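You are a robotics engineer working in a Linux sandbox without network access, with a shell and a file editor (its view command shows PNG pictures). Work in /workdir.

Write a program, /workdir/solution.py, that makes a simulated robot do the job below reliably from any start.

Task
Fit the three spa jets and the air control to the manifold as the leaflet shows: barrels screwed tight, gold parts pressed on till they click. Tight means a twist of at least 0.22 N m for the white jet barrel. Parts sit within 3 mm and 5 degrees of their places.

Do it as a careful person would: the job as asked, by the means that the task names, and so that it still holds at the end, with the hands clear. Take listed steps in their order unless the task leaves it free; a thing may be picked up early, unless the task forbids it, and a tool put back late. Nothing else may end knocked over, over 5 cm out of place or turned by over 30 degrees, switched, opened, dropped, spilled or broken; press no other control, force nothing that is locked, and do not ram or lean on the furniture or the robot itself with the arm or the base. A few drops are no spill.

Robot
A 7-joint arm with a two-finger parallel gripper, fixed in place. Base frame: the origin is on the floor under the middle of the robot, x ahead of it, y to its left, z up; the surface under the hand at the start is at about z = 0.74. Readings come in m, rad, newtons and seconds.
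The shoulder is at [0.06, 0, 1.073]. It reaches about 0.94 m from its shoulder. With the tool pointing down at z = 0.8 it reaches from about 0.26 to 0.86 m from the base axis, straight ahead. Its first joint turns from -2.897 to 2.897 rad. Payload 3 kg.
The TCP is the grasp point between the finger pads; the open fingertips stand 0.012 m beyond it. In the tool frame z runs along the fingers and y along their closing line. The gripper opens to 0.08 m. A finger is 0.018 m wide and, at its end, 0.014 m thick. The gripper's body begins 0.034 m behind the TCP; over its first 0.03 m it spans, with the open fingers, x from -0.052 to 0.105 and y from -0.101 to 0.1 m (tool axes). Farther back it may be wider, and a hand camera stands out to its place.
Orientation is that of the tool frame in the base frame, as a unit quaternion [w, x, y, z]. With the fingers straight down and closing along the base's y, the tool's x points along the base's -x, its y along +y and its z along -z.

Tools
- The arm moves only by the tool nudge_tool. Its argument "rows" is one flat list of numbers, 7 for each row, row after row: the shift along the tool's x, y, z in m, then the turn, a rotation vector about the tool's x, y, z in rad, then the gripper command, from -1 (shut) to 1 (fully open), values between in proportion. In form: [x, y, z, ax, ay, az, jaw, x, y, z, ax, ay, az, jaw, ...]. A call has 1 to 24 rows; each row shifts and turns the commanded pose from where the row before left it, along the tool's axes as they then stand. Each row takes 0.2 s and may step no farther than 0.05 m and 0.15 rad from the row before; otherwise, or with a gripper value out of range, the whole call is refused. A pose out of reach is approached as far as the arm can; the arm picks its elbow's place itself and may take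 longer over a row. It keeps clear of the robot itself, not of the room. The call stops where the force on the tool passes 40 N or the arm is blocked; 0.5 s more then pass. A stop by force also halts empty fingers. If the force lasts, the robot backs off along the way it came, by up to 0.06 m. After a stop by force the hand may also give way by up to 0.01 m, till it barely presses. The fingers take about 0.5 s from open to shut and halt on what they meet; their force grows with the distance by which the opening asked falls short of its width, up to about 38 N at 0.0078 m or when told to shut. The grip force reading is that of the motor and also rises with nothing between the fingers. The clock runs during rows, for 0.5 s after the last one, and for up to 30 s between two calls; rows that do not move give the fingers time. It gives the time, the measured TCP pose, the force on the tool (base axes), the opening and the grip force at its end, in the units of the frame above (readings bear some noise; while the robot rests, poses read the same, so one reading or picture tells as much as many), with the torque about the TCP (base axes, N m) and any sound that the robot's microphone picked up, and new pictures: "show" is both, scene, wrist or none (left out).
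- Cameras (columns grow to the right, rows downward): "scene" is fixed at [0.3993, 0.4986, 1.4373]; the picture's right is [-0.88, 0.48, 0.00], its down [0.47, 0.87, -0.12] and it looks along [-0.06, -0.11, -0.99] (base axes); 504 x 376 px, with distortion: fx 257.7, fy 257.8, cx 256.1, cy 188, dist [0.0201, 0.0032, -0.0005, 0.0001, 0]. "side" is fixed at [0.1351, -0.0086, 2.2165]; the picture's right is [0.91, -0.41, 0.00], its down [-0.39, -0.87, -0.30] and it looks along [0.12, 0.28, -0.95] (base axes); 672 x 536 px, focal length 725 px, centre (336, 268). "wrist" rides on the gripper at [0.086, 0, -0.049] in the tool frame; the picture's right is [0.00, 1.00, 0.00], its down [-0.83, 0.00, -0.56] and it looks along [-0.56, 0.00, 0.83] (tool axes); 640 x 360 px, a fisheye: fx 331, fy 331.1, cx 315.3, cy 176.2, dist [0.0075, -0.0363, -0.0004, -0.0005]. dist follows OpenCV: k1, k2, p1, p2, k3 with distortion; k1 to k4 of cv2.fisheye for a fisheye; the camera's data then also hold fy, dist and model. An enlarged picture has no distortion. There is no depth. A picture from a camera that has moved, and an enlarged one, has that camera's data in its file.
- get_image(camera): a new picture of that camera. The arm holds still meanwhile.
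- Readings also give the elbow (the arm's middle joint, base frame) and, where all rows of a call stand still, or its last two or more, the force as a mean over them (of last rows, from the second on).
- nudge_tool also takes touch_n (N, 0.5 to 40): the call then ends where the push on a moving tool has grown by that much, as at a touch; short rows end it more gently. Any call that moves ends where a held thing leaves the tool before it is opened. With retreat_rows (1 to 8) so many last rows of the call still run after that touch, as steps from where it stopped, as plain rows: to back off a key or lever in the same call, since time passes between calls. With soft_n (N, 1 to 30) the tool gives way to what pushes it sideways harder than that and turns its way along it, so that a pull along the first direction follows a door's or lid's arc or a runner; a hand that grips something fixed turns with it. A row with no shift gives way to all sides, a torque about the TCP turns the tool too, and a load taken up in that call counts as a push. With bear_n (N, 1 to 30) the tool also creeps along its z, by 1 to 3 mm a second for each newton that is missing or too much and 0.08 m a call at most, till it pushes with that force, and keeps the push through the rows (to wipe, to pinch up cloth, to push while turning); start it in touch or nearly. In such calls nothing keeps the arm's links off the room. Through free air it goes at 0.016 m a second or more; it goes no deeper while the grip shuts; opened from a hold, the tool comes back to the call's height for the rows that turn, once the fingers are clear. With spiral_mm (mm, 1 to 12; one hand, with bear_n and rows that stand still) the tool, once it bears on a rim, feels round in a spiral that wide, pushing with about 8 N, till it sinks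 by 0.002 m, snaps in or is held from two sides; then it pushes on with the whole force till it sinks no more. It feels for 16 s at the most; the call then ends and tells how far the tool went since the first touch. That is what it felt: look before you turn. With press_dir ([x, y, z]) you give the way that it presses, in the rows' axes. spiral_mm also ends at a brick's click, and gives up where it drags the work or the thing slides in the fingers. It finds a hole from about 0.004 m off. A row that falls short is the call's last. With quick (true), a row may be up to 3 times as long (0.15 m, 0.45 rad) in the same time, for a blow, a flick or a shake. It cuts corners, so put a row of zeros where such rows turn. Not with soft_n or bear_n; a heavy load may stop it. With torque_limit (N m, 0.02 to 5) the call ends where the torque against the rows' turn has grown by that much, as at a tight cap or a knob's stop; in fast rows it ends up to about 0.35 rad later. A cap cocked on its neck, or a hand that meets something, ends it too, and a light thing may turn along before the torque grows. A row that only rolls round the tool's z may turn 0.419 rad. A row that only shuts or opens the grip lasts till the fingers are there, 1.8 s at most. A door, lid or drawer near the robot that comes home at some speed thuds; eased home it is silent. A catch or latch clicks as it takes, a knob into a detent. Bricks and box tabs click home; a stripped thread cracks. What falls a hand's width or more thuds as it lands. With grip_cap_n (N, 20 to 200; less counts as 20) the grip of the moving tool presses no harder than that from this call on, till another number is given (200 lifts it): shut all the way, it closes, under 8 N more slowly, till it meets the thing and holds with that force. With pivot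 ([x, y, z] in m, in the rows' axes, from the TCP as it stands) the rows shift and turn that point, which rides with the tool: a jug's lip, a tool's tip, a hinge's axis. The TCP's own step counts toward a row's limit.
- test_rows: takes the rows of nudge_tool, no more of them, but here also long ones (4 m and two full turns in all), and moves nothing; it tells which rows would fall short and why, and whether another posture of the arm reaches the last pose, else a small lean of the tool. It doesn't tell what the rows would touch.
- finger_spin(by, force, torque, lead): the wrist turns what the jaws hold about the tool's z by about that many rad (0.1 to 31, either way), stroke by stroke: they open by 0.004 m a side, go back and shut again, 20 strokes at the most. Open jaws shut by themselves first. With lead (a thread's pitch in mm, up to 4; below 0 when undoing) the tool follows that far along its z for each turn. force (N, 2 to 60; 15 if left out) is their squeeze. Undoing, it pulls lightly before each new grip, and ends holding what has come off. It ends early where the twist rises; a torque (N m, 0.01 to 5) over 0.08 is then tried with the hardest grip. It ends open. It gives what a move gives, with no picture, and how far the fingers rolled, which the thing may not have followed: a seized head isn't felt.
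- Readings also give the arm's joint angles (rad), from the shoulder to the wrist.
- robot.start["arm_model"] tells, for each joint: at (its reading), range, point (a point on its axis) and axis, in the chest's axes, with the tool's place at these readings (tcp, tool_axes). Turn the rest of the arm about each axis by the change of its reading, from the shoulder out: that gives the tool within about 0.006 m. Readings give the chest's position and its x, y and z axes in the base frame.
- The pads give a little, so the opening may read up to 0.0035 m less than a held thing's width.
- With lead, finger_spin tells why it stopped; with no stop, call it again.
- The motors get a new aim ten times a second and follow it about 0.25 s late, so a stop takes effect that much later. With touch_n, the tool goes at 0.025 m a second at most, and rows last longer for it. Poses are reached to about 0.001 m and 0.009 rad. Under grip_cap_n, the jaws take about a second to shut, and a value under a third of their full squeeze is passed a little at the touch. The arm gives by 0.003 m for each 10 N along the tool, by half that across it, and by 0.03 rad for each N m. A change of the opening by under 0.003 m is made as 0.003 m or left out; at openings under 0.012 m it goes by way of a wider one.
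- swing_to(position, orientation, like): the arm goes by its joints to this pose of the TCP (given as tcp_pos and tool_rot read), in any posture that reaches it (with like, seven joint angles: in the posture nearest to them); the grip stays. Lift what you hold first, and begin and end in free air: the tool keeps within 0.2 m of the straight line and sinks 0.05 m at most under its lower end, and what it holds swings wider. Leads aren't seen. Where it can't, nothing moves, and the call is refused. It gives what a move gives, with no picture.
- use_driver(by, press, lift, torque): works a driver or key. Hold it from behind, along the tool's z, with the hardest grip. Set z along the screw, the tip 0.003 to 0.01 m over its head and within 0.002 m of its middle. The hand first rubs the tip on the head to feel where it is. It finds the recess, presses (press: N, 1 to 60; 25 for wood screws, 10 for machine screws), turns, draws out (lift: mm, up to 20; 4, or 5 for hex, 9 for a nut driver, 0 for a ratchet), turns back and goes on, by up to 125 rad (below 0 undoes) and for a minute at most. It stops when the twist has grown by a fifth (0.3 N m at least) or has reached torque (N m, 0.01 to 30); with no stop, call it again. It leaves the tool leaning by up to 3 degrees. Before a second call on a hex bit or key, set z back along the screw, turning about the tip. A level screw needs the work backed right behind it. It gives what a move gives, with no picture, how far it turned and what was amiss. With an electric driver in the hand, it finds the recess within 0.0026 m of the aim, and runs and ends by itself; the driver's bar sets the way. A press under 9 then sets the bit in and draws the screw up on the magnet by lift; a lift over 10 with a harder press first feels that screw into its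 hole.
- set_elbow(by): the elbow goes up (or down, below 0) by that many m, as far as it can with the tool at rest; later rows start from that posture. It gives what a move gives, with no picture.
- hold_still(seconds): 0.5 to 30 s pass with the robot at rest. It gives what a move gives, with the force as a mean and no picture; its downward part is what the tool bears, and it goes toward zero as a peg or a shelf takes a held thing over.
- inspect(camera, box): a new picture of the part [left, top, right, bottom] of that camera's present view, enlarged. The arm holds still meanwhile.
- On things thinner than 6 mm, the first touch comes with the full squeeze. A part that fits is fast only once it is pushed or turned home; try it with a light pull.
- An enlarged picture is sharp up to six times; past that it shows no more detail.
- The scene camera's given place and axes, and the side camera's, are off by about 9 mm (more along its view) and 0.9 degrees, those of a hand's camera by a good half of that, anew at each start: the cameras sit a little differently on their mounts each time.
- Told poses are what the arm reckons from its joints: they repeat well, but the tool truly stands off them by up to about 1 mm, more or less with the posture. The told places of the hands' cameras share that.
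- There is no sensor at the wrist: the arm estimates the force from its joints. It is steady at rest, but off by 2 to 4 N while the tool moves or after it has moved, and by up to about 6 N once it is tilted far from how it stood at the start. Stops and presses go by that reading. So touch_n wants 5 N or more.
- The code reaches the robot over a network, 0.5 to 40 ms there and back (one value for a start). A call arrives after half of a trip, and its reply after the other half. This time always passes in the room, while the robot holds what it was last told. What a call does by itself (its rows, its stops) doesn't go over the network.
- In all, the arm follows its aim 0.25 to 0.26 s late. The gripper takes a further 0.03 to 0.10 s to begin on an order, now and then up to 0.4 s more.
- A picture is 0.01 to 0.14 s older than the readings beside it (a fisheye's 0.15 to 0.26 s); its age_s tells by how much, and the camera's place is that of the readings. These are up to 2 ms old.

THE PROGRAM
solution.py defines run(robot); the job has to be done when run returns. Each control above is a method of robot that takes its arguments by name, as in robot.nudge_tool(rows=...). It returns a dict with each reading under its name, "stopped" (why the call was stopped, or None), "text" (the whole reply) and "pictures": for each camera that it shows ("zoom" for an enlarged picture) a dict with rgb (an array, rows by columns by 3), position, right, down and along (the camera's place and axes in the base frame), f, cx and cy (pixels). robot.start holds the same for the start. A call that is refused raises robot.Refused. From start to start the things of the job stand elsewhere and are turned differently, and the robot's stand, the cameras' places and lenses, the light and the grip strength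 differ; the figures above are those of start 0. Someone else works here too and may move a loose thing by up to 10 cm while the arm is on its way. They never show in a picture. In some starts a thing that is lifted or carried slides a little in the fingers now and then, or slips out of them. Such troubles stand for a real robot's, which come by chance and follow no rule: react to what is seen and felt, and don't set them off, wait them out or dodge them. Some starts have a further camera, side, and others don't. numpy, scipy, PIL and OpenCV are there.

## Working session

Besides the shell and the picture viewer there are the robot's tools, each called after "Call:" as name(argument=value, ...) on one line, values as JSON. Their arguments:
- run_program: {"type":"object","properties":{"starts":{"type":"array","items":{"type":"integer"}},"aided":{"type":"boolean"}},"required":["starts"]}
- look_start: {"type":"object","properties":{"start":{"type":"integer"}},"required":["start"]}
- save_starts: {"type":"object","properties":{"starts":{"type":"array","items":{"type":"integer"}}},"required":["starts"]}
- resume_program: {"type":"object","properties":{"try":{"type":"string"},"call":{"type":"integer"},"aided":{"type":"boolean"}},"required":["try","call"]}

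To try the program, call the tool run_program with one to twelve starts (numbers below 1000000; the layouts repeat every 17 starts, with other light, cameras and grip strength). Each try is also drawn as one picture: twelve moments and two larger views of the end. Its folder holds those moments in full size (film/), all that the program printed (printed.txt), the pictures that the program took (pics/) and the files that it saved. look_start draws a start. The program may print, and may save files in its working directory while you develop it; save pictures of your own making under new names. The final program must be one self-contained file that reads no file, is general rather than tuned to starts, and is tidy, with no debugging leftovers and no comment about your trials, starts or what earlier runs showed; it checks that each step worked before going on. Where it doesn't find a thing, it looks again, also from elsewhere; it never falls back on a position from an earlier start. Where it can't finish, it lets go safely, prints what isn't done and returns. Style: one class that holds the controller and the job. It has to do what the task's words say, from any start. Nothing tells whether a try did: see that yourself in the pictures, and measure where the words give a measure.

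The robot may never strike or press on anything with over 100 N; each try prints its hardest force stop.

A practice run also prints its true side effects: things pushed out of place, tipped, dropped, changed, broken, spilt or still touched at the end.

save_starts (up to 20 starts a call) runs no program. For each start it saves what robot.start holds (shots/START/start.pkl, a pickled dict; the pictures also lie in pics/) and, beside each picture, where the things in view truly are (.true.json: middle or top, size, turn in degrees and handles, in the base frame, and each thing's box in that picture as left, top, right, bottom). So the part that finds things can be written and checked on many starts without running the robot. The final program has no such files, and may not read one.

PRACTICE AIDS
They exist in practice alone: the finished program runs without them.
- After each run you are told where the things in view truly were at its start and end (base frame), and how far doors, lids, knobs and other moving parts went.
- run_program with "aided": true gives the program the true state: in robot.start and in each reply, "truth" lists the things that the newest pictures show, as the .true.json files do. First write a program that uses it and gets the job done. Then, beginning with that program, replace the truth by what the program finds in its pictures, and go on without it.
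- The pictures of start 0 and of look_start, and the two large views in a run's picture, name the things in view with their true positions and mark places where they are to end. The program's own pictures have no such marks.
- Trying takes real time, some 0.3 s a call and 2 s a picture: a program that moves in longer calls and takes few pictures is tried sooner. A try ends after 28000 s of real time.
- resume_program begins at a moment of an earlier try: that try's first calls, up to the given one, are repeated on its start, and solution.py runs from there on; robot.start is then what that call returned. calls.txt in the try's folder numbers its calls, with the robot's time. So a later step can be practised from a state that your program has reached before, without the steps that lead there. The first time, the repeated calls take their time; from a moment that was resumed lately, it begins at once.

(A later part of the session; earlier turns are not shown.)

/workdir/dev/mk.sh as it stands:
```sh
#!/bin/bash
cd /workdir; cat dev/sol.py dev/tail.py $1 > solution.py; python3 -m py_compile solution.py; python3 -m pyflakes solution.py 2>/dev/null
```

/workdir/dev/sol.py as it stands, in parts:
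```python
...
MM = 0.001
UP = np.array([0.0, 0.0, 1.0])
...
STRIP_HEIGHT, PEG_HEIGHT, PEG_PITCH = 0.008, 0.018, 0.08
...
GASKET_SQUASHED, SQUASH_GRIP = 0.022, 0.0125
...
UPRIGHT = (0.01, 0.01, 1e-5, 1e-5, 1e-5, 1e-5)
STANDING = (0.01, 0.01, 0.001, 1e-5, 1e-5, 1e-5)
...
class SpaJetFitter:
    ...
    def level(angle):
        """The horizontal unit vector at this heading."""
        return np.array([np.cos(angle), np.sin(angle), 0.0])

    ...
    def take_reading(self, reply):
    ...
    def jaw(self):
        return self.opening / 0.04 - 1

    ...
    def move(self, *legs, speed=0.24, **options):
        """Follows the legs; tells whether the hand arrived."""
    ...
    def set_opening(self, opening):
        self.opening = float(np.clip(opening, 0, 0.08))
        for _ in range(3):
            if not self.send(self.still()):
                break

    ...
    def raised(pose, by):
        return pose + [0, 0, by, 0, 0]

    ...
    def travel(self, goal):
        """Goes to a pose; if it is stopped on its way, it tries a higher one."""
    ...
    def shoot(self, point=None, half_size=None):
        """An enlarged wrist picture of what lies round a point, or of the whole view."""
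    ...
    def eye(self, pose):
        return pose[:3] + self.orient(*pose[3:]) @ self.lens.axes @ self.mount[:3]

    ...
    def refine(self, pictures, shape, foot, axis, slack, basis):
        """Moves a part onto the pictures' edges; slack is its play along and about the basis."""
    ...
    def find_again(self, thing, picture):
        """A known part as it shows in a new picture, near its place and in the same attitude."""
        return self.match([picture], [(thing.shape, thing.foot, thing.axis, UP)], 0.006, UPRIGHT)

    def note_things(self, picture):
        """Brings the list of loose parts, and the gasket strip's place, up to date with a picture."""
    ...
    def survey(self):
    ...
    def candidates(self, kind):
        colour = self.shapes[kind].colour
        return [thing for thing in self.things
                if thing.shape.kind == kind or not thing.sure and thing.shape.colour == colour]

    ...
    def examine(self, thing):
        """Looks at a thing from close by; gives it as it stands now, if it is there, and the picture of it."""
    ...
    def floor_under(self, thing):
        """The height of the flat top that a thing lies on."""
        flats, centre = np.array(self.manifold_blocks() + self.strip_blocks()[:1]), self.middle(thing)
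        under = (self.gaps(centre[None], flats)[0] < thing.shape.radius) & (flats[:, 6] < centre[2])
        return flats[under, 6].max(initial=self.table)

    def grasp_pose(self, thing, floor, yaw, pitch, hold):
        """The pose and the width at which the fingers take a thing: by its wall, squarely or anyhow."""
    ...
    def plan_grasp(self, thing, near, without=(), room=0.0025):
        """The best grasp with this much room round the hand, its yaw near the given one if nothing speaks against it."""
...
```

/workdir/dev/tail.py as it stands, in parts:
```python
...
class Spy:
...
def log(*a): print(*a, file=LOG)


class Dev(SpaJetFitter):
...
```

View /tmp/m.png

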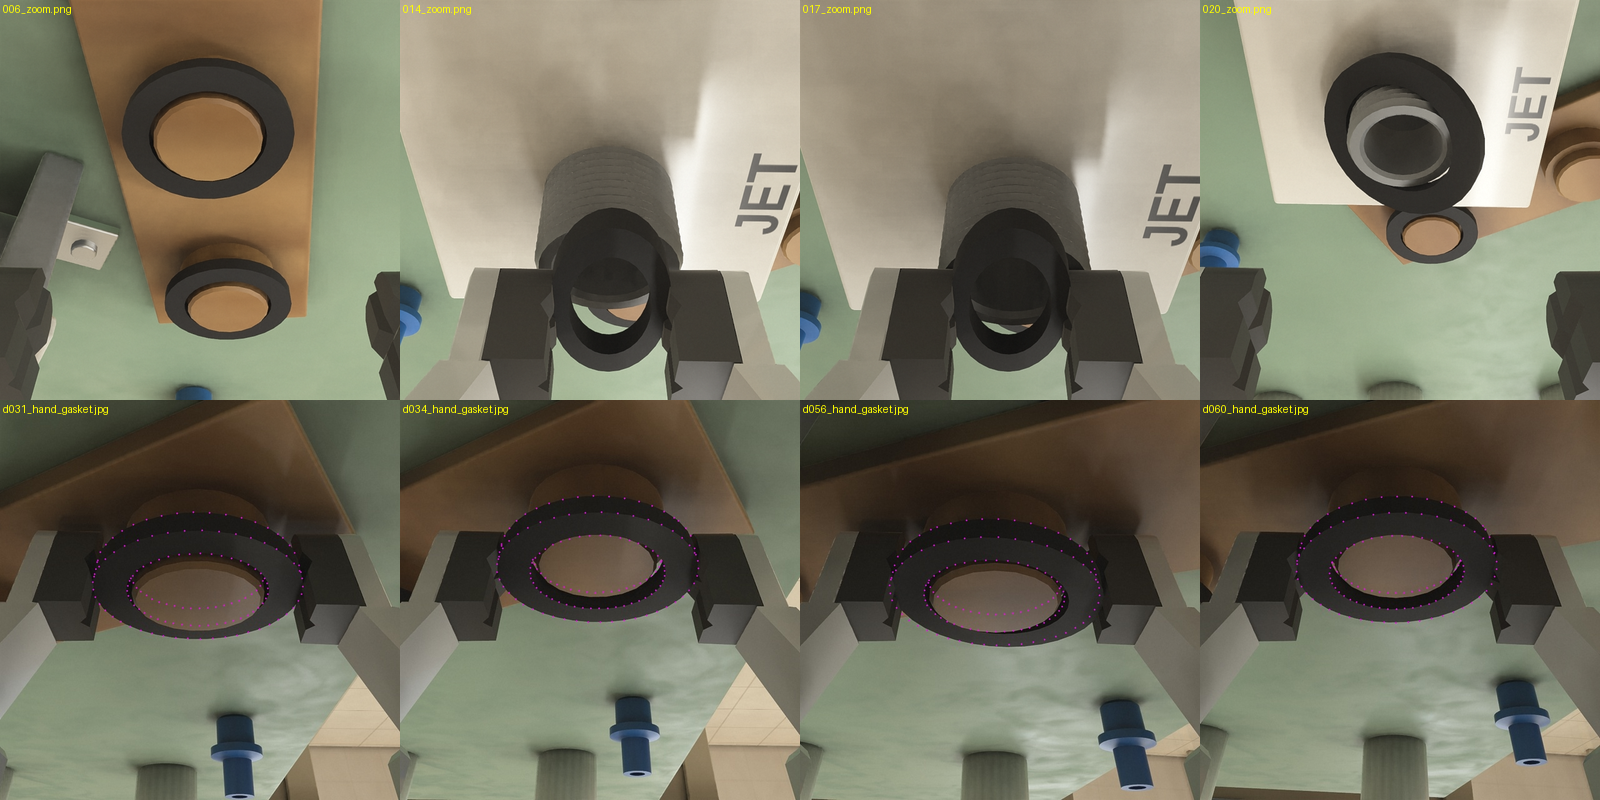

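```bash
cd /workdir; cat > dev/g1.py <<'EOF'


def run(robot):
    job = Dev(Spy(robot)); job.survey(); job.focus = job.ports[1]
    def gs(): return [t for t in job.robot.truth if 'gasket' in t['name']]
    def near(p): return min(gs(), key=lambda t: np.linalg.norm(np.array(t['centre']) - p))
    V = {'L45.5': (0.0455, [(2, 0)] * 5), 'L45': (0.045, [(2, 0)] * 5), 'L44.5': (0.0445, [(2, 0)] * 5),
         'straight': (0.0125, [(0, 0), (1, 0), (1, 0), (1, 0), (1, 0), (2, 0)]),
         'pivot': (0.0125, [(1.3, .07)] * 4 + [(2, 0), (2, 0), (4, 0), (0, -.14), (0, -.14)]),
         'press': (0.0125, [(0.8, .07)] * 4 + [(2, 0), (2, 0), (4, 0), (0, -.14), (0, -.14)]),
         'Lpivot': (0.044, [(1.3, .07)] * 4 + [(2, 0), (2, 0), (4, 0), (0, -.14), (0, -.14)])}
    names = list(V); k = int(abs(job.ports[0, 0]) * 1e4 + abs(job.strip[0][1]) * 1e4)
    for thing in sorted(job.candidates('gasket'), key=lambda t: t.foot[1]):
        thing, picture = job.examine(thing)
        g = job.plan_grasp(thing, job.pose[3]); job.opening = g.opening
        job.travel(g.above); close = job.shoot(job.middle(thing), 0.045)
        seen = job.find_again(thing, close)
        thing.foot = job.refine([close, picture], thing.shape, seen.foot, thing.axis, STANDING, np.eye(3)).foot
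        pose = job.grasp_pose(thing, job.floor_under(thing), *g.pose[3:], g.hold)[0]
        job.move(g.above + pose - g.pose, pose, touch_n=12); job.move(pose, speed=0.02)
        k += 1; name = names[k % len(names)]; opening, steps = V[name]
        middle, heading = job.strip
        inward = job.level(heading) * np.sign((middle - thing.foot) @ job.level(heading))
        up, tip = UP @ job.rot, np.cross(UP, inward) @ job.rot
        log('VARIANT', name, 'peg', round((thing.foot - middle) @ job.level(heading) * 1e3), 'tip', tip.round(2).tolist(), 'pitch', round(pose[4], 2))
        job.set_opening(opening)
        for lift, turn in [(0, 0)] + steps:
            job.robot.nudge_tool(rows=[*up * lift * MM, *tip * turn, job.jaw()]); job.take_reading(job.robot.last); r = job.robot.last
            job.shoot(job.pose[:3], 0.06); t = near(job.pose[:3])
            log(f'  #{job.robot.n} dz {1e3 * (job.pose[2] - pose[2]):.1f} turn {turn} w {job.width * 1e3:.1f} gf {r["gripper_force"]} F {r["force"]} z {t["centre"][2]} tilt {t["tilt"]} hand {(t["centre"] - job.pose[:3]) @ job.rot * 1e3}', [x['centre'][2] for x in gs() if x is not t], t['size'])
        job.aim = job.pose[:3], job.rot
        job.set_opening(g.opening); job.move(job.raised(job.pose, 0.04))
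        job.note_things(job.shoot())
EOF
dev/mk.sh dev/g1.py
```

```text
(no output)
```

Call:
run_program(starts=[0,2,4,6,7,11], aided=true)

```text
start 0: the program ran to its end; ended at 118 s after 91 calls; force stops 0; side effects: none; picture: runs/049_start0/film.png
truly, at the start (base frame, m): black gasket middle [0.207, 0.348, 0.76], turned -15.0 degrees; blue nozzle middle [0.062, 0.459, 0.754], turned -35.0 degrees; silver ball spout middle [0.665, 0.045, 0.756], turned -129.0 degrees; black gasket middle [0.228, 0.425, 0.76], turned -15.0 degrees; blue nozzle middle [0.431, 0.459, 0.754], turned -23.0 degrees; silver ball spout middle [0.631, -0.072, 0.756], turned -118.0 degrees; black gasket middle [0.248, 0.503, 0.76], turned -15.0 degrees; blue nozzle middle [0.305, 0.612, 0.754], turned 34.0 degrees; silver ball spout middle [0.547, 0.434, 0.756], turned -144.0 degrees; red air spool middle [0.773, 0.301, 0.76], turned 47.0 degrees; white jet barrel middle [0.097, 0.676, 0.763], turned -88.0 degrees; gold face ring middle [0.354, 0.234, 0.752], turned 128.0 degrees; white jet barrel middle [0.003, 0.575, 0.763], turned -66.0 degrees; gold face ring middle [0.467, 0.166, 0.752], turned -51.0 degrees; white jet barrel middle [0.152, 0.759, 0.763], turned -80.0 degrees; gold face ring middle [0.783, 0.158, 0.752], turned 145.0 degrees
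truly, at the end (base frame, m): black gasket middle [0.206, 0.346, 0.76], turned -14.0 degrees; blue nozzle middle [0.062, 0.459, 0.754], turned -35.0 degrees; silver ball spout middle [0.665, 0.045, 0.756], turned -129.0 degrees; black gasket middle [0.227, 0.423, 0.76], turned -15.0 degrees; blue nozzle middle [0.431, 0.459, 0.754], turned -23.0 degrees; silver ball spout middle [0.631, -0.072, 0.756], turned -118.0 degrees; black gasket middle [0.248, 0.501, 0.76], turned -15.0 degrees; blue nozzle middle [0.305, 0.612, 0.754], turned 34.0 degrees; silver ball spout middle [0.547, 0.434, 0.756], turned -144.0 degrees; red air spool middle [0.773, 0.301, 0.76], turned 47.0 degrees; white jet barrel middle [0.097, 0.676, 0.763], turned -88.0 degrees; gold face ring middle [0.354, 0.234, 0.752], turned 128.0 degrees; white jet barrel middle [0.003, 0.575, 0.763], turned -66.0 degrees; gold face ring middle [0.467, 0.166, 0.752], turned -51.0 degrees; white jet barrel middle [0.152, 0.759, 0.763], turned -80.0 degrees; gold face ring middle [0.783, 0.158, 0.752], turned 145.0 degrees

start 2: the program ran to its end; ended at 140 s after 114 calls; force stops 1, the hardest at 40 N; side effects: none; picture: runs/049_start2/film.png
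truly, at the start (base frame, m): black gasket middle [0.218, 0.488, 0.76], turned -46.0 degrees; blue nozzle middle [0.272, 0.4, 0.754], turned 146.0 degrees; silver ball spout middle [0.668, 0.0, 0.756], turned -32.0 degrees; black gasket middle [0.275, 0.544, 0.76], turned -46.0 degrees; blue nozzle middle [0.388, 0.502, 0.754], turned -66.0 degrees; silver ball spout middle [0.621, 0.285, 0.756], turned -159.0 degrees; black gasket middle [0.332, 0.6, 0.76], turned -46.0 degrees; blue nozzle middle [0.127, 0.368, 0.754], turned 70.0 degrees; silver ball spout middle [0.426, 0.454, 0.756], turned -127.0 degrees; red air spool middle [0.702, 0.29, 0.76], turned 14.0 degrees; white jet barrel middle [0.294, 0.734, 0.763], turned 74.0 degrees; gold face ring middle [0.506, 0.065, 0.752], turned 56.0 degrees; white jet barrel middle [0.306, 0.248, 0.763], turned -92.0 degrees; gold face ring middle [0.749, 0.07, 0.752], turned -16.0 degrees; white jet barrel middle [0.094, 0.553, 0.763], turned 67.0 degrees; gold face ring middle [0.48, 0.392, 0.752], turned -153.0 degrees
truly, at the end (base frame, m): black gasket middle [0.222, 0.498, 0.761], turned -46.0 degrees; blue nozzle middle [0.272, 0.4, 0.754], turned 146.0 degrees; silver ball spout middle [0.668, 0.0, 0.756], turned -32.0 degrees; black gasket middle [0.275, 0.547, 0.76], turned -40.0 degrees; blue nozzle middle [0.388, 0.502, 0.754], turned -66.0 degrees; silver ball spout middle [0.621, 0.285, 0.756], turned -159.0 degrees; black gasket middle [0.335, 0.605, 0.762], turned -48.0 degrees; blue nozzle middle [0.127, 0.368, 0.754], turned 70.0 degrees; silver ball spout middle [0.426, 0.454, 0.756], turned -127.0 degrees; red air spool middle [0.702, 0.29, 0.76], turned 14.0 degrees; white jet barrel middle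 [0.294, 0.734, 0.763], turned 74.0 degrees; gold face ring middle [0.506, 0.065, 0.752], turned 56.0 degrees; white jet barrel middle [0.306, 0.248, 0.763], turned -92.0 degrees; gold face ring middle [0.749, 0.07, 0.752], turned -16.0 degrees; white jet barrel middle [0.094, 0.553, 0.763], turned 67.0 degrees; gold face ring middle [0.48, 0.392, 0.752], turned -153.0 degrees

start 4: the program ran to its end; ended at 124 s after 99 calls; force stops 0; side effects: none; picture: runs/049_start4/film.png
truly, at the start (base frame, m): black gasket middle [0.149, 0.538, 0.76], turned -42.0 degrees; blue nozzle middle [0.37, 0.588, 0.754], turned 64.0 degrees; silver ball spout middle [0.521, 0.127, 0.756], turned -97.0 degrees; black gasket middle [0.203, 0.598, 0.76], turned -42.0 degrees; blue nozzle middle [-0.109, 0.615, 0.754], turned 30.0 degrees; silver ball spout middle [0.606, 0.242, 0.756], turned 76.0 degrees; black gasket middle [0.257, 0.657, 0.76], turned -42.0 degrees; blue nozzle middle [0.108, 0.809, 0.754], turned -163.0 degrees; silver ball spout middle [0.741, 0.229, 0.756], turned 26.0 degrees; red air spool middle [0.536, 0.278, 0.76], turned -4.0 degrees; white jet barrel middle [-0.047, 0.653, 0.763], turned -25.0 degrees; gold face ring middle [0.414, 0.465, 0.752], turned 105.0 degrees; white jet barrel middle [0.077, 0.747, 0.763], turned -30.0 degrees; gold face ring middle [0.393, 0.247, 0.752], turned -90.0 degrees; white jet barrel middle [0.024, 0.572, 0.763], turned 179.0 degrees; gold face ring middle [0.656, 0.33, 0.752], turned -88.0 degrees
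truly, at the end (base frame, m): black gasket middle [0.157, 0.548, 0.76], turned -40.0 degrees; blue nozzle middle [0.37, 0.588, 0.754], turned 64.0 degrees; silver ball spout middle [0.521, 0.127, 0.756], turned -97.0 degrees; black gasket middle [0.209, 0.607, 0.76], turned -49.0 degrees; blue nozzle middle [-0.109, 0.615, 0.754], turned 30.0 degrees; silver ball spout middle [0.606, 0.242, 0.756], turned 76.0 degrees; black gasket middle [0.259, 0.66, 0.761], turned -38.0 degrees; blue nozzle middle [0.108, 0.809, 0.754], turned -163.0 degrees; silver ball spout middle [0.741, 0.229, 0.756], turned 26.0 degrees; red air spool middle [0.536, 0.278, 0.76], turned -4.0 degrees; white jet barrel middle [-0.047, 0.653, 0.763], turned -25.0 degrees; gold face ring middle [0.414, 0.465, 0.752], turned 105.0 degrees; white jet barrel middle [0.077, 0.747, 0.763], turned -30.0 degrees; gold face ring middle [0.393, 0.247, 0.752], turned -90.0 degrees; white jet barrel middle [0.024, 0.572, 0.763], turned 179.0 degrees; gold face ring middle [0.656, 0.33, 0.752], turned -88.0 degrees

start 6: the program ran to its end; ended at 119 s after 89 calls; force stops 0; side effects: none; picture: runs/049_start6/film.png
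truly, at the start (base frame, m): black gasket middle [0.513, 0.266, 0.76], turned -79.0 degrees; blue nozzle middle [0.771, 0.46, 0.754], turned 20.0 degrees; silver ball spout middle [0.496, -0.465, 0.756], turned -25.0 degrees; black gasket middle [0.592, 0.282, 0.76], turned -79.0 degrees; blue nozzle middle [0.67, 0.6, 0.754], turned -171.0 degrees; silver ball spout middle [0.809, -0.442, 0.756], turned -52.0 degrees; black gasket middle [0.67, 0.297, 0.76], turned -79.0 degrees; blue nozzle middle [0.499, 0.382, 0.754], turned -139.0 degrees; silver ball spout middle [0.744, -0.174, 0.756], turned -100.0 degrees; red air spool middle [0.696, -0.353, 0.76], turned 98.0 degrees; white jet barrel middle [0.719, 0.391, 0.763], turned -17.0 degrees; gold face ring middle [0.526, -0.041, 0.752], turned 56.0 degrees; white jet barrel middle [0.533, 0.474, 0.763], turned 36.0 degrees; gold face ring middle [0.619, -0.218, 0.752], turned 98.0 degrees; white jet barrel middle [0.879, 0.293, 0.763], turned -32.0 degrees; gold face ring middle [0.509, -0.341, 0.752], turned -115.0 degrees
truly, at the end (base frame, m): black gasket middle [0.512, 0.266, 0.76], turned -79.0 degrees; blue nozzle middle [0.771, 0.46, 0.754], turned 20.0 degrees; silver ball spout middle [0.496, -0.465, 0.756], turned -25.0 degrees; black gasket middle [0.591, 0.281, 0.76], turned -78.0 degrees; blue nozzle middle [0.67, 0.6, 0.754], turned -171.0 degrees; silver ball spout middle [0.809, -0.442, 0.756], turned -52.0 degrees; black gasket middle [0.67, 0.297, 0.76], turned -78.0 degrees; blue nozzle middle [0.499, 0.382, 0.754], turned -139.0 degrees; silver ball spout middle [0.744, -0.174, 0.756], turned -100.0 degrees; red air spool middle [0.696, -0.353, 0.76], turned 98.0 degrees; white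 jet barrel middle [0.719, 0.391, 0.763], turned -17.0 degrees; gold face ring middle [0.526, -0.041, 0.752], turned 56.0 degrees; white jet barrel middle [0.533, 0.474, 0.763], turned 36.0 degrees; gold face ring middle [0.619, -0.218, 0.752], turned 98.0 degrees; white jet barrel middle [0.879, 0.293, 0.763], turned -32.0 degrees; gold face ring middle [0.509, -0.341, 0.752], turned -115.0 degrees

start 7: the program ran to its end; ended at 152 s after 116 calls; force stops 0; side effects: none; picture: runs/049_start7/film.png
truly, at the start (base frame, m): black gasket middle [0.575, -0.127, 0.76], turned -132.0 degrees; blue nozzle middle [0.36, -0.135, 0.754], turned 26.0 degrees; silver ball spout middle [0.259, -0.361, 0.756], turned -19.0 degrees; black gasket middle [0.635, -0.181, 0.76], turned -132.0 degrees; blue nozzle middle [0.505, -0.069, 0.754], turned -51.0 degrees; silver ball spout middle [0.451, -0.366, 0.756], turned -70.0 degrees; black gasket middle [0.694, -0.234, 0.76], turned -132.0 degrees; blue nozzle middle [0.538, -0.319, 0.754], turned 121.0 degrees; silver ball spout middle [0.35, -0.447, 0.756], turned 88.0 degrees; red air spool middle [0.079, -0.555, 0.76], turned -169.0 degrees; white jet barrel middle [0.411, -0.181, 0.763], turned 72.0 degrees; gold face ring middle [0.048, -0.486, 0.752], turned -146.0 degrees; white jet barrel middle [0.665, -0.039, 0.763], turned 10.0 degrees; gold face ring middle [0.176, -0.327, 0.752], turned 135.0 degrees; white jet barrel middle [0.849, -0.152, 0.763], turned 100.0 degrees; gold face ring middle [0.146, -0.698, 0.752], turned -162.0 degrees
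truly, at the end (base frame, m): black gasket middle [0.587, -0.133, 0.761], turned -134.0 degrees; blue nozzle middle [0.36, -0.135, 0.754], turned 26.0 degrees; silver ball spout middle [0.259, -0.361, 0.756], turned -19.0 degrees; black gasket middle [0.651, -0.192, 0.76], turned -131.0 degrees; blue nozzle middle [0.505, -0.069, 0.754], turned -51.0 degrees; silver ball spout middle [0.451, -0.366, 0.756], turned -70.0 degrees; black gasket middle [0.705, -0.236, 0.761], turned -120.0 degrees; blue nozzle middle [0.538, -0.319, 0.754], turned 121.0 degrees; silver ball spout middle [0.35, -0.447, 0.756], turned 88.0 degrees; red air spool middle [0.079, -0.555, 0.76], turned -169.0 degrees; white jet barrel middle [0.411, -0.181, 0.763], turned 72.0 degrees; gold face ring middle [0.048, -0.486, 0.752], turned -146.0 degrees; white jet barrel middle [0.665, -0.039, 0.763], turned 10.0 degrees; gold face ring middle [0.176, -0.327, 0.752], turned 135.0 degrees; white jet barrel middle [0.849, -0.152, 0.763], turned 100.0 degrees; gold face ring middle [0.146, -0.698, 0.752], turned -162.0 degrees

start 11: the program ran to its end; ended at 121 s after 89 calls; force stops 0; side effects: none; picture: runs/049_start11/film.png
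truly, at the start (base frame, m): black gasket middle [0.474, 0.391, 0.76], turned -91.0 degrees; blue nozzle middle [0.449, 0.214, 0.754], turned -150.0 degrees; silver ball spout middle [0.692, -0.02, 0.756], turned 76.0 degrees; black gasket middle [0.554, 0.389, 0.76], turned -91.0 degrees; blue nozzle middle [0.728, 0.3, 0.754], turned -131.0 degrees; silver ball spout middle [0.606, -0.233, 0.756], turned -100.0 degrees; black gasket middle [0.634, 0.387, 0.76], turned -91.0 degrees; blue nozzle middle [0.586, 0.47, 0.754], turned -112.0 degrees; silver ball spout middle [0.516, -0.023, 0.756], turned -161.0 degrees; red air spool middle [0.576, -0.428, 0.76], turned 108.0 degrees; white jet barrel middle [0.806, 0.324, 0.763], turned 121.0 degrees; gold face ring middle [0.493, -0.238, 0.752], turned 10.0 degrees; white jet barrel middle [0.532, 0.621, 0.763], turned -149.0 degrees; gold face ring middle [0.434, 0.133, 0.752], turned -16.0 degrees; white jet barrel middle [0.469, 0.473, 0.763], turned 134.0 degrees; gold face ring middle [0.704, 0.086, 0.752], turned -166.0 degrees
truly, at the end (base frame, m): black gasket middle [0.475, 0.391, 0.76], turned -92.0 degrees; blue nozzle middle [0.449, 0.214, 0.754], turned -150.0 degrees; silver ball spout middle [0.692, -0.02, 0.756], turned 76.0 degrees; black gasket middle [0.554, 0.389, 0.76], turned -92.0 degrees; blue nozzle middle [0.728, 0.3, 0.754], turned -131.0 degrees; silver ball spout middle [0.606, -0.233, 0.756], turned -100.0 degrees; black gasket middle [0.634, 0.387, 0.76], turned -91.0 degrees; blue nozzle middle [0.586, 0.47, 0.754], turned -112.0 degrees; silver ball spout middle [0.516, -0.023, 0.756], turned -161.0 degrees; red air spool middle [0.576, -0.428, 0.76], turned 108.0 degrees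; white jet barrel middle [0.806, 0.324, 0.763], turned 121.0 degrees; gold face ring middle [0.493, -0.238, 0.752], turned 10.0 degrees; white jet barrel middle [0.532, 0.621, 0.763], turned -149.0 degrees; gold face ring middle [0.434, 0.133, 0.752], turned -16.0 degrees; white jet barrel middle [0.469, 0.473, 0.763], turned 134.0 degrees; gold face ring middle [0.704, 0.086, 0.752], turned -166.0 degrees
```

```bash
cd /workdir; for s in 0 2 4 6 7 11; do echo "== $s"; grep "VARIANT\|dz" runs/049_start$s/log.txt | sed 's/ F \[[^]]*\]//; s/\[0.046, 0.046, 0.004\]//' | cut -c1-150; done
```

```text
== 0
VARIANT L45 peg -81 tip [-1.0, 0.0, -0.0] pitch 0.0
  #32 dz -0.2 turn 0 w 46.0 gf 2.8 z 0.761 tilt 3 hand [0.3 0.  0.6] [0.76, 0.76] 
  #34 dz 2.0 turn 0 w 46.0 gf 3.1 z 0.763 tilt 3 hand [ 0.2 -0.1  0.8] [0.76, 0.76] 
  #36 dz 4.0 turn 0 w 44.6 gf 36.6 z 0.764 tilt 3 hand [0.3 0.  1.8] [0.76, 0.76] 
  #38 dz 5.8 turn 0 w 45.3 gf 0.0 z 0.76 tilt 0 hand [ 0.4 -0.3  7.6] [0.76, 0.76] 
  #40 dz 8.1 turn 0 w 45.8 gf 4.4 z 0.762 tilt 0 hand [ 0.3 -0.3  7.9] [0.76, 0.76] 
  #42 dz 9.9 turn 0 w 45.3 gf 2.5 z 0.764 tilt 0 hand [ 0.5 -0.2  7.7] [0.76, 0.76] 
VARIANT L44.5 peg -1 tip [-1.0, -0.0, 0.0] pitch 0.0
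  #54 dz -0.3 turn 0 w 45.8 gf 4.4 z 0.76 tilt 1 hand [-0.9 -0.8  1.6] [0.76, 0.76] 
  #56 dz 1.7 turn 0 w 45.8 gf 4.3 z 0.762 tilt 1 hand [-0.5  0.3  1.6] [0.76, 0.76] 
  #58 dz 3.6 turn 0 w 45.5 gf 4.3 z 0.764 tilt 1 hand [-1.  -0.6  1.5] [0.76, 0.76] 
  #60 dz 6.2 turn 0 w 44.9 gf 3.0 z 0.764 tilt 1 hand [-0.8  0.2  4.1] [0.76, 0.76] 
  #62 dz 8.3 turn 0 w 44.6 gf 1.5 z 0.764 tilt 0 hand [-0.7  0.3  6.2] [0.76, 0.76] 
  #64 dz 10.3 turn 0 w 44.9 gf 2.3 z 0.764 tilt 0 hand [-0.7  0.1  8.2] [0.76, 0.76] 
VARIANT straight peg 79 tip [1.0, 0.0, 0.0] pitch 0.0
  #76 dz -0.2 turn 0 w 44.6 gf 37.9 z 0.76 tilt 1 hand [-0.9 -0.6  1.7] [0.76, 0.76] 
  #78 dz -0.2 turn 0 w 44.6 gf 38.2 z 0.76 tilt 1 hand [-0.9 -0.5  1.7] [0.76, 0.76] 
  #80 dz 0.9 turn 0 w 44.6 gf 37.9 z 0.761 tilt 1 hand [-1.  -0.7  1.8] [0.76, 0.76] 
  #82 dz 1.9 turn 0 w 44.6 gf 38.4 z 0.762 tilt 1 hand [-1.  -0.5  1.8] [0.76, 0.76] 
  #84 dz 3.0 turn 0 w 44.6 gf 38.4 z 0.763 tilt 1 hand [-0.9 -0.5  1.9] [0.76, 0.76] 
  #86 dz 4.3 turn 0 w 34.7 gf 38.0 z 0.766 tilt 0 hand [-0.9 -0.7  0.2] [0.76, 0.76] 
  #88 dz 5.4 turn 0 w 34.7 gf 38.7 z 0.767 tilt 0 hand [-0.9 -0.6  0.3] [0.761, 0.761] 
== 2
VARIANT pivot peg -81 tip [-1.0, -0.01, -0.0] pitch 0.0
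  #32 dz -0.1 turn 0 w 44.9 gf 31.0 z 0.761 tilt 2 hand [-0.4  0.1  1.5] [0.76, 0.76] 
  #34 dz 0.9 turn 0.07 w 44.9 gf 30.9 z 0.762 tilt 1 hand [-0.9  0.2  1.5] [0.76, 0.76] 
  #36 dz 3.0 turn 0.07 w 44.9 gf 30.8 z 0.764 tilt 6 hand [-1.1  0.2  1.6] [0.76, 0.76] 
  #38 dz 5.0 turn 0.07 w 43.7 gf 31.2 z 0.766 tilt 10 hand [-0.3 -0.3  1.6] [0.76, 0.76] 
  #40 dz 6.9 turn 0.07 w 41.4 gf 28.1 z 0.766 tilt 14 hand [-0.3  0.7  3.9] [0.76, 0.76] 
  #42 dz 7.4 turn 0 w 43.7 gf 31.6 z 0.766 tilt 14 hand [-0.5  0.   4.2] [0.76, 0.76] 
  #44 dz 8.5 turn 0 w 41.4 gf 31.6 z 0.765 tilt 11 hand [-0.7  0.9  6.6] [0.76, 0.76] 
  #46 dz 12.5 turn 0 w 21.4 gf 25.6 z 0.766 tilt 9 hand [-0.2  0.5  9.6] [0.76, 0.76] 
  #48 dz 13.0 turn -0.14 w 21.4 gf 26.5 z 0.767 tilt 3 hand [-0.4  1.1  8.8] [0.76, 0.76] 
  #50 dz 13.7 turn -0.14 w 21.4 gf 26.3 z 0.767 tilt 4 hand [-0.1 -0.   9.3] [0.76, 0.76] 
VARIANT press peg 0 tip [0.77, -0.63, -0.0] pitch 0.0
  #63 dz 0.1 turn 0 w 44.4 gf 31.1 z 0.761 tilt 2 hand [-0.3  0.2  1.4] [0.761, 0.76] 
  #65 dz 1.4 turn 0.07 w 44.4 gf 31.0 z 0.762 tilt 6 hand [-0.6 -0.2  1.7] [0.761, 0.76] 
  #67 dz 2.8 turn 0.07 w 44.4 gf 30.9 z 0.763 tilt 10 hand [-0.4 -0.3  2.2] [0.76, 0.76] 
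  #69 dz 4.8 turn 0.07 w 44.4 gf 30.9 z 0.765 tilt 14 hand [-0.4  0.7  2.1] [0.76, 0.76] 
  #71 dz 7.1 turn 0.07 w 44.4 gf 31.1 z 0.768 tilt 17 hand [-0.7  0.   1.6] [0.761, 0.76] 
  #73 dz 7.4 turn 0 w 41.4 gf 26.9 z 0.768 tilt 17 hand [-0.6 -0.1  1.9] [0.761, 0.76] 
  #75 dz 8.1 turn 0 w 42.1 gf 31.8 z 0.766 tilt 15 hand [-0.1  0.5  4.5] [0.761, 0.76] 
  #77 dz 10.7 turn 0 w 41.6 gf 31.7 z 0.765 tilt 16 hand [ 0.5 -0.4  8.3] [0.761, 0.76] 
  #79 dz 11.0 turn -0.14 w 43.7 gf 31.3 z 0.765 tilt 8 hand [-0.2  0.2  8.4] [0.761, 0.76] 
  #81 dz 14.1 turn -0.14 w 20.7 gf 26.2 z 0.766 tilt 1 hand [ 0.9 -0.5 10.4] [0.761, 0.76] 
VARIANT Lpivot peg 78 tip [1.0, 0.01, 0.0] pitch 0.0
  #93 dz -0.9 turn 0 w 45.8 gf 6.7 z 0.761 tilt 3 hand [-0.9 -0.1  0.5] [0.761, 0.76] 
  #95 dz 0.7 turn 0.07 w 45.8 gf 6.8 z 0.762 tilt 1 hand [-0.5  0.7  1.1] [0.76, 0.76] 
  #97 dz 2.9 turn 0.07 w 45.8 gf 7.0 z 0.765 tilt 5 hand [-0.4  0.4  0.2] [0.76, 0.76] 
  #99 dz 5.3 turn 0.07 w 45.3 gf 6.1 z 0.765 tilt 7 hand [0.1 0.1 2.7] [0.76, 0.76] 
  #101 dz 7.2 turn 0.07 w 43.5 gf 0.1 z 0.762 tilt 6 hand [-0.3  0.4  7.8] [0.76, 0.76] 
  #103 dz 9.6 turn 0 w 43.5 gf 0.1 z 0.762 tilt 8 hand [-0.2 -0.2 10.4] [0.761, 0.76] 
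  #105 dz 11.3 turn 0 w 43.5 gf 0.0 z 0.762 tilt 8 hand [-0.4 -1.3 12.5] [0.761, 0.76] 
  #107 dz 14.4 turn 0 w 43.5 gf 0.1 z 0.762 tilt 8 hand [-0.2 -0.5 15.5] [0.761, 0.76] 
  #109 dz 15.1 turn -0.14 w 43.5 gf 0.1 z 0.762 tilt 8 hand [ 0.2 -3.  16. ] [0.761, 0.76] 
  #111 dz 15.1 turn -0.14 w 43.5 gf 0.1 z 0.762 tilt 8 hand [-0.  -4.7 15.5] [0.761, 0.76] 
== 4
VARIANT L44.5 peg -80 tip [-1.0, 0.05, 0.0] pitch 0.0
  #32 dz 0.3 turn 0 w 45.8 gf 4.6 z 0.762 tilt 5 hand [-1.4  0.1  0.6] [0.76, 0.76] 
  #34 dz 2.3 turn 0 w 45.8 gf 4.3 z 0.764 tilt 5 hand [-1.3  0.2  0.6] [0.76, 0.76] 
  #36 dz 4.1 turn 0 w 45.1 gf 2.7 z 0.764 tilt 5 hand [-1.2  0.5  2.4] [0.76, 0.76] 
  #38 dz 6.3 turn 0 w 45.1 gf 2.8 z 0.764 tilt 6 hand [-1.3  0.1  4.6] [0.76, 0.76] 
  #40 dz 7.9 turn 0 w 45.1 gf 2.5 z 0.765 tilt 6 hand [-1.2  0.4  5.2] [0.76, 0.76] 
  #42 dz 10.1 turn 0 w 44.8 gf 2.2 z 0.765 tilt 6 hand [-1.1  0.1  7.4] [0.76, 0.76] 
VARIANT straight peg 0 tip [0.99, 0.13, 0.0] pitch 0.0
  #54 dz 0.1 turn 0 w 44.4 gf 35.3 z 0.761 tilt 3 hand [-1.   0.2  1.2] [0.76, 0.76] 
  #56 dz 0.1 turn 0 w 44.4 gf 34.8 z 0.761 tilt 3 hand [-1.   0.2  1.2] [0.76, 0.76] 
  #58 dz 0.8 turn 0 w 44.4 gf 34.9 z 0.762 tilt 3 hand [-0.9  0.3  0.9] [0.76, 0.76] 
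  #60 dz 1.8 turn 0 w 44.4 gf 35.3 z 0.763 tilt 3 hand [-1.1  0.4  0.9] [0.76, 0.76] 
  #62 dz 2.9 turn 0 w 44.4 gf 35.0 z 0.764 tilt 3 hand [-0.9  0.4  1. ] [0.76, 0.76] 
  #64 dz 4.6 turn 0 w 35.0 gf 35.4 z 0.766 tilt 1 hand [0.4 0.4 0.7] [0.76, 0.76] 
  #66 dz 5.3 turn 0 w 35.0 gf 35.2 z 0.767 tilt 4 hand [0.2 0.6 0.4] [0.761, 0.76] 
VARIANT pivot peg 78 tip [0.95, 0.3, -0.0] pitch 0.0
  #78 dz -0.0 turn 0 w 43.7 gf 34.9 z 0.761 tilt 1 hand [-0.4 -0.2  1. ] [0.76, 0.76] 
  #80 dz 2.3 turn 0.07 w 43.7 gf 35.2 z 0.763 tilt 3 hand [-0.8  0.3  1.3] [0.76, 0.76] 
  #82 dz 2.7 turn 0.07 w 43.7 gf 34.8 z 0.763 tilt 7 hand [-1.1 -0.4  1.7] [0.76, 0.76] 
  #84 dz 4.9 turn 0.07 w 43.7 gf 34.7 z 0.765 tilt 10 hand [-0.4 -0.2  2. ] [0.76, 0.76] 
  #86 dz 7.0 turn 0.07 w 43.0 gf 35.2 z 0.767 tilt 15 hand [-0.7 -0.4  2.1] [0.76, 0.76] 
  #88 dz 7.3 turn 0 w 43.0 gf 35.3 z 0.767 tilt 15 hand [-0.3  0.1  2.3] [0.76, 0.76] 
  #90 dz 11.2 turn 0 w 20.6 gf 29.6 z 0.766 tilt 13 hand [-1.   0.2  7.3] [0.76, 0.76] 
  #92 dz 13.0 turn 0 w 20.6 gf 29.6 z 0.769 tilt 13 hand [-1.  -0.7  6.3] [0.76, 0.76] 
  #94 dz 12.5 turn -0.14 w 20.6 gf 29.8 z 0.768 tilt 5 hand [-1.4 -0.6  6.6] [0.76, 0.76] 
  #96 dz 13.6 turn -0.14 w 20.6 gf 30.2 z 0.769 tilt 3 hand [-0.5  0.   6.6] [0.76, 0.76] 
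== 6
VARIANT L45.5 peg -80 tip [-1.0, 0.02, 0.0] pitch 0.0
  #32 dz -0.1 turn 0 w 45.9 gf 0.0 z 0.76 tilt 0 hand [-0.8  0.6  1.9] [0.76, 0.76] 
  #34 dz 2.0 turn 0 w 45.9 gf 0.0 z 0.76 tilt 0 hand [-0.8  0.6  4. ] [0.76, 0.76] 
  #36 dz 4.1 turn 0 w 45.9 gf 0.0 z 0.76 tilt 0 hand [-1.   0.6  6.1] [0.76, 0.76] 
  #38 dz 6.2 turn 0 w 45.0 gf 32.2 z 0.762 tilt 1 hand [-0.8  0.6  6.2] [0.76, 0.76] 
  #40 dz 8.0 turn 0 w 45.6 gf 0.3 z 0.76 tilt 0 hand [-0.8  0.6 10. ] [0.76, 0.76] 
  #42 dz 9.9 turn 0 w 45.9 gf 1.1 z 0.762 tilt 0 hand [-0.9  0.6  9.9] [0.76, 0.76] 
VARIANT L45 peg 0 tip [-1.0, 0.02, 0.0] pitch 0.0
  #54 dz 0.4 turn 0 w 45.9 gf 2.9 z 0.76 tilt 1 hand [-0.5  0.1  2.6] [0.76, 0.76] 
  #56 dz 1.7 turn 0 w 45.9 gf 2.8 z 0.762 tilt 1 hand [-0.3 -0.1  1.9] [0.76, 0.76] 
  #58 dz 3.9 turn 0 w 45.9 gf 3.4 z 0.764 tilt 1 hand [-0.4  0.1  2.1] [0.76, 0.76] 
  #60 dz 5.9 turn 0 w 45.0 gf 0.5 z 0.764 tilt 1 hand [-0.6  0.1  4.1] [0.76, 0.76] 
  #62 dz 7.9 turn 0 w 45.3 gf 1.5 z 0.764 tilt 1 hand [-0.3 -0.2  6.1] [0.76, 0.76] 
  #64 dz 10.1 turn 0 w 45.3 gf 0.8 z 0.764 tilt 1 hand [-0.2  0.3  8.3] [0.76, 0.76] 
VARIANT L44.5 peg 82 tip [1.0, -0.03, 0.0] pitch 0.0
  #76 dz 0.1 turn 0 w 45.6 gf 6.7 z 0.76 tilt 1 hand [-0.   0.7  2. ] [0.76, 0.76] 
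  #78 dz 2.2 turn 0 w 45.6 gf 7.3 z 0.762 tilt 1 hand [-0.1  0.4  2.1] [0.76, 0.76] 
  #80 dz 4.3 turn 0 w 45.0 gf 5.1 z 0.764 tilt 1 hand [-0.   0.6  2.2] [0.76, 0.76] 
  #82 dz 6.0 turn 0 w 45.0 gf 0.1 z 0.763 tilt 8 hand [-0.1  1.7  4.9] [0.76, 0.76] 
  #84 dz 8.2 turn 0 w 45.6 gf 4.9 z 0.762 tilt 0 hand [-0.3  0.9  8.1] [0.76, 0.76] 
  #86 dz 10.2 turn 0 w 44.6 gf 34.7 z 0.764 tilt 0 hand [0.1 0.7 8.1] [0.76, 0.76] 
== 7
VARIANT pivot peg -79 tip [1.0, -0.05, -0.0] pitch 0.0
  #32 dz -0.2 turn 0 w 44.6 gf 44.2 z 0.761 tilt 3 hand [ 0.5 -0.1  0.9] [0.76, 0.76] 
  #34 dz 1.5 turn 0.07 w 44.6 gf 43.7 z 0.763 tilt 6 hand [-0.6  0.   0.6] [0.76, 0.76] 
  #36 dz 3.3 turn 0.07 w 44.6 gf 44.3 z 0.764 tilt 10 hand [-0.5  0.4  1.4] [0.76, 0.76] 
  #38 dz 5.6 turn 0.07 w 44.6 gf 43.9 z 0.767 tilt 14 hand [-0.3 -0.2  0.8] [0.76, 0.76] 
  #40 dz 6.7 turn 0.07 w 35.4 gf 46.2 z 0.764 tilt 13 hand [-0.4 -0.2  5. ] [0.76, 0.76] 
  #42 dz 8.0 turn 0 w 44.3 gf 43.9 z 0.765 tilt 13 hand [-0.4 -0.2  5.4] [0.76, 0.76] 
  #44 dz 8.7 turn 0 w 44.8 gf 44.1 z 0.766 tilt 13 hand [-0.2 -0.3  5.1] [0.76, 0.76] 
  #46 dz 12.9 turn 0 w 20.5 gf 37.7 z 0.768 tilt 11 hand [0.4 0.4 7.2] [0.762, 0.76] 
  #48 dz 13.6 turn -0.14 w 20.5 gf 37.8 z 0.768 tilt 3 hand [-0.1 -0.   7.8] [0.762, 0.76] 
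  #50 dz 14.3 turn -0.14 w 20.5 gf 37.8 z 0.769 tilt 5 hand [ 0.4 -0.4  7.4] [0.761, 0.76] 
VARIANT press peg 2 tip [-0.72, 0.69, -0.0] pitch 0.0
  #62 dz -0.2 turn 0 w 43.7 gf 44.4 z 0.761 tilt 1 hand [-0.7  0.5  0.9] [0.761, 0.761] 
  #64 dz 0.3 turn 0.07 w 43.7 gf 43.9 z 0.762 tilt 5 hand [-0.4  0.2  0.4] [0.761, 0.76] 
  #66 dz 2.2 turn 0.07 w 43.7 gf 44.0 z 0.763 tilt 8 hand [-0.6 -0.4  1.2] [0.761, 0.76] 
  #68 dz 4.2 turn 0.07 w 43.7 gf 44.4 z 0.765 tilt 12 hand [-1.  -0.3  1.1] [0.761, 0.76] 
  #70 dz 6.1 turn 0.07 w 43.7 gf 44.5 z 0.767 tilt 16 hand [-1.   0.1  1.1] [0.761, 0.76] 
  #72 dz 6.2 turn 0 w 43.7 gf 44.1 z 0.767 tilt 16 hand [-1.   0.1  1.2] [0.761, 0.76] 
  #74 dz 6.5 turn 0 w 43.7 gf 43.5 z 0.767 tilt 16 hand [-1.2  0.1  1.4] [0.761, 0.76] 
  #76 dz 9.7 turn 0 w 32.1 gf 44.1 z 0.767 tilt 7 hand [-1.6 -0.   4.7] [0.762, 0.763] 
  #78 dz 9.9 turn -0.14 w 31.6 gf 43.9 z 0.767 tilt 2 hand [-2.7 -0.3  4.8] [0.762, 0.762] 
  #80 dz 12.0 turn -0.14 w 27.8 gf 44.2 z 0.768 tilt 2 hand [-3.1 -0.6  6.1] [0.762, 0.762] 
VARIANT Lpivot peg 84 tip [-0.84, 0.54, -0.0] pitch 0.0
  #95 dz -0.8 turn 0 w 43.7 gf 0.2 z 0.761 tilt 29 hand [-0.3 16.4 15.9] [0.76, 0.761] 
  #97 dz 0.6 turn 0.07 w 43.7 gf 0.0 z 0.761 tilt 29 hand [-1.4 14.9 18.1] [0.76, 0.761] 
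  #99 dz 1.8 turn 0.07 w 43.7 gf 0.2 z 0.761 tilt 29 hand [-1.8 13.9 20.2] [0.76, 0.761] 
  #101 dz 3.0 turn 0.07 w 43.7 gf 0.0 z 0.761 tilt 29 hand [-2.9 12.9 22.1] [0.76, 0.761] 
  #103 dz 4.3 turn 0.07 w 43.7 gf 0.1 z 0.761 tilt 29 hand [-3.9 11.5 24. ] [0.76, 0.761] 
  #105 dz 6.3 turn 0 w 43.7 gf 0.1 z 0.761 tilt 29 hand [-4.3 11.9 26.1] [0.76, 0.761] 
  #107 dz 8.5 turn 0 w 43.7 gf 0.0 z 0.761 tilt 29 hand [-3.4 11.6 28.5] [0.76, 0.761] 
  #109 dz 11.9 turn 0 w 43.7 gf 0.0 z 0.761 tilt 29 hand [-4.1 11.5 31.9] [0.76, 0.761] 
  #111 dz 11.7 turn -0.14 w 43.7 gf 0.0 z 0.761 tilt 29 hand [-1.5 15.  30.4] [0.76, 0.761] 
  #113 dz 11.9 turn -0.14 w 43.7 gf 0.1 z 0.761 tilt 29 hand [ 1.1 19.  28.6] [0.76, 0.761] 
== 11
VARIANT L45.5 peg -80 tip [1.0, 0.02, -0.0] pitch 0.0
  #32 dz 0.6 turn 0 w 46.0 gf 0.3 z 0.761 tilt 0 hand [-0.3  0.4  2.3] [0.76, 0.76] 
  #34 dz 2.5 turn 0 w 46.0 gf 0.0 z 0.763 tilt 0 hand [-0.3  0.4  2.2] [0.76, 0.76] 
  #36 dz 4.5 turn 0 w 46.0 gf 0.2 z 0.765 tilt 0 hand [-0.4  0.4  2.2] [0.76, 0.76] 
  #38 dz 6.8 turn 0 w 46.0 gf 0.2 z 0.767 tilt 0 hand [-0.2  0.5  2.5] [0.76, 0.76] 
  #40 dz 8.4 turn 0 w 46.0 gf 0.2 z 0.769 tilt 0 hand [-0.4  0.4  2.1] [0.76, 0.76] 
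  #42 dz 10.6 turn 0 w 46.0 gf 0.4 z 0.771 tilt 0 hand [-0.6  0.5  2.3] [0.76, 0.76] 
VARIANT L45 peg 1 tip [-1.0, -0.02, -0.0] pitch 0.0
  #54 dz -0.2 turn 0 w 45.8 gf 5.5 z 0.761 tilt 3 hand [-0.4  1.2  1.2] [0.76, 0.76] 
  #56 dz 2.0 turn 0 w 45.8 gf 4.6 z 0.763 tilt 3 hand [-0.6  1.   1.4] [0.76, 0.76] 
  #58 dz 4.2 turn 0 w 45.3 gf 2.2 z 0.764 tilt 3 hand [-0.6  0.9  2.6] [0.76, 0.76] 
  #60 dz 6.1 turn 0 w 45.1 gf 2.0 z 0.764 tilt 2 hand [-0.4  0.9  4.5] [0.76, 0.76] 
  #62 dz 8.3 turn 0 w 45.3 gf 2.7 z 0.763 tilt 1 hand [-0.4  0.9  7.7] [0.76, 0.76] 
  #64 dz 10.2 turn 0 w 45.3 gf 3.3 z 0.764 tilt 2 hand [-0.4  0.9  8.6] [0.76, 0.76] 
VARIANT L44.5 peg 81 tip [-1.0, -0.01, -0.0] pitch 0.0
  #76 dz 0.2 turn 0 w 45.5 gf 10.9 z 0.761 tilt 2 hand [0.4 0.7 1.6] [0.76, 0.76] 
  #78 dz 2.5 turn 0 w 45.5 gf 11.2 z 0.763 tilt 2 hand [-0.   0.8  1.9] [0.76, 0.76] 
  #80 dz 4.3 turn 0 w 44.7 gf 7.6 z 0.764 tilt 2 hand [0.1 0.7 2.7] [0.76, 0.76] 
  #82 dz 6.0 turn 0 w 44.9 gf 0.0 z 0.764 tilt 1 hand [0.3 0.8 4.4] [0.76, 0.76] 
  #84 dz 8.1 turn 0 w 45.3 gf 7.6 z 0.762 tilt 0 hand [0.3 0.6 8.5] [0.76, 0.76] 
  #86 dz 10.2 turn 0 w 45.3 gf 8.6 z 0.764 tilt 0 hand [0.3 0.6 8.6] [0.76, 0.76] 
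```

```bash
cd /workdir; cat > dev/g2.py <<'EOF'


def run(robot):
    job = Dev(Spy(robot)); job.survey(); job.focus = job.ports[1]
    def gs(): return [t for t in job.robot.truth if 'gasket' in t['name']]
    def near(p): return min(gs(), key=lambda t: np.linalg.norm(np.array(t['centre']) - p))
    V = list(product(DEPTHS, LIFTS))
    k = int(abs(job.ports[0, 0]) * 1e4 + abs(job.strip[0][1]) * 1e4)
    things = sorted(job.candidates('gasket'), key=lambda t: t.foot[1])
    for thing in things:
        thing, picture = job.examine(thing)
        if thing is None: continue
        g = job.plan_grasp(thing, job.pose[3]); job.opening = g.opening
        for rep in range(REPS):
            job.travel(g.above); close = job.shoot(job.middle(thing), 0.045)
            t = near(job.middle(thing))
            if abs(t['centre'][2] - 0.760) > 0.0011 or t['tilt'] > 2: log('not seated', t['centre'], t['tilt']); break
            seen = job.find_again(thing, close)
            thing.foot = job.refine([close], thing.shape, seen.foot, thing.axis, UPRIGHT, np.eye(3)).foot if rep else job.refine([close, picture], thing.shape, seen.foot, thing.axis, STANDING, np.eye(3)).foot
            k += 1; depth, name = V[k % len(V)]
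            pose = np.r_[job.middle(thing)[:2], job.table + PEG_HEIGHT + 0.002 + 0.012 - depth * MM, g.pose[3], 0]
            job.move(job.raised(pose, 0.02), pose, touch_n=12); job.move(pose, speed=0.02)
            job.set_opening(SQUASH_GRIP); w0 = job.width
            steps, options = LIFTS[name]
            r = job.take_reading(job.robot.nudge_tool(rows=[v for s in steps + [0, 0] for v in (0, 0, -s * MM, 0, 0, 0, job.jaw())], **options))
            job.take_reading(job.robot.hold_still(seconds=0.5)); job.aim = job.pose[:3], job.rot
            job.shoot(job.pose[:3], 0.06); t = near(job.pose[:3]); off = (t['centre'] - job.pose[:3])
            log(f'TRIAL d={depth} {name} w0 {w0 * 1e3:.1f} w {job.width * 1e3:.1f} dz {1e3 * (job.pose[2] - pose[2]):.0f} tilt {t["tilt"]} hand {off @ job.rot * 1e3} slide {(off @ job.rot)[2] * 1e3 - 12 + depth:.1f}', 'stopped' * bool(r['stopped']), [x['centre'][2] for x in gs() if x is not t], f'#{job.robot.n}')
            if 0.018 < job.width < 0.024:
                back = np.r_[pose[:2] - job.rot[:2, 0] * (off @ job.rot)[0], job.table + 0.0365, pose[3:]]
                job.move(job.raised(back, 0.003), speed=0.1); job.move(back, speed=0.02)
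            else:
                job.move(job.raised(pose, 0.004 if job.width > 0.024 else 0.02), speed=0.05)
            job.set_opening(g.opening)
        job.move(job.raised(job.pose, 0.04))
        job.note_things(job.shoot())


REPS = 5
DEPTHS = (5, 7, 9)
LIFTS = {'slow': ([12, 12, 12], {}), 'row': ([45], {}), 'quick': ([90], dict(quick=True))}
EOF
dev/mk.sh dev/g2.py
```

```text
(no output)
```

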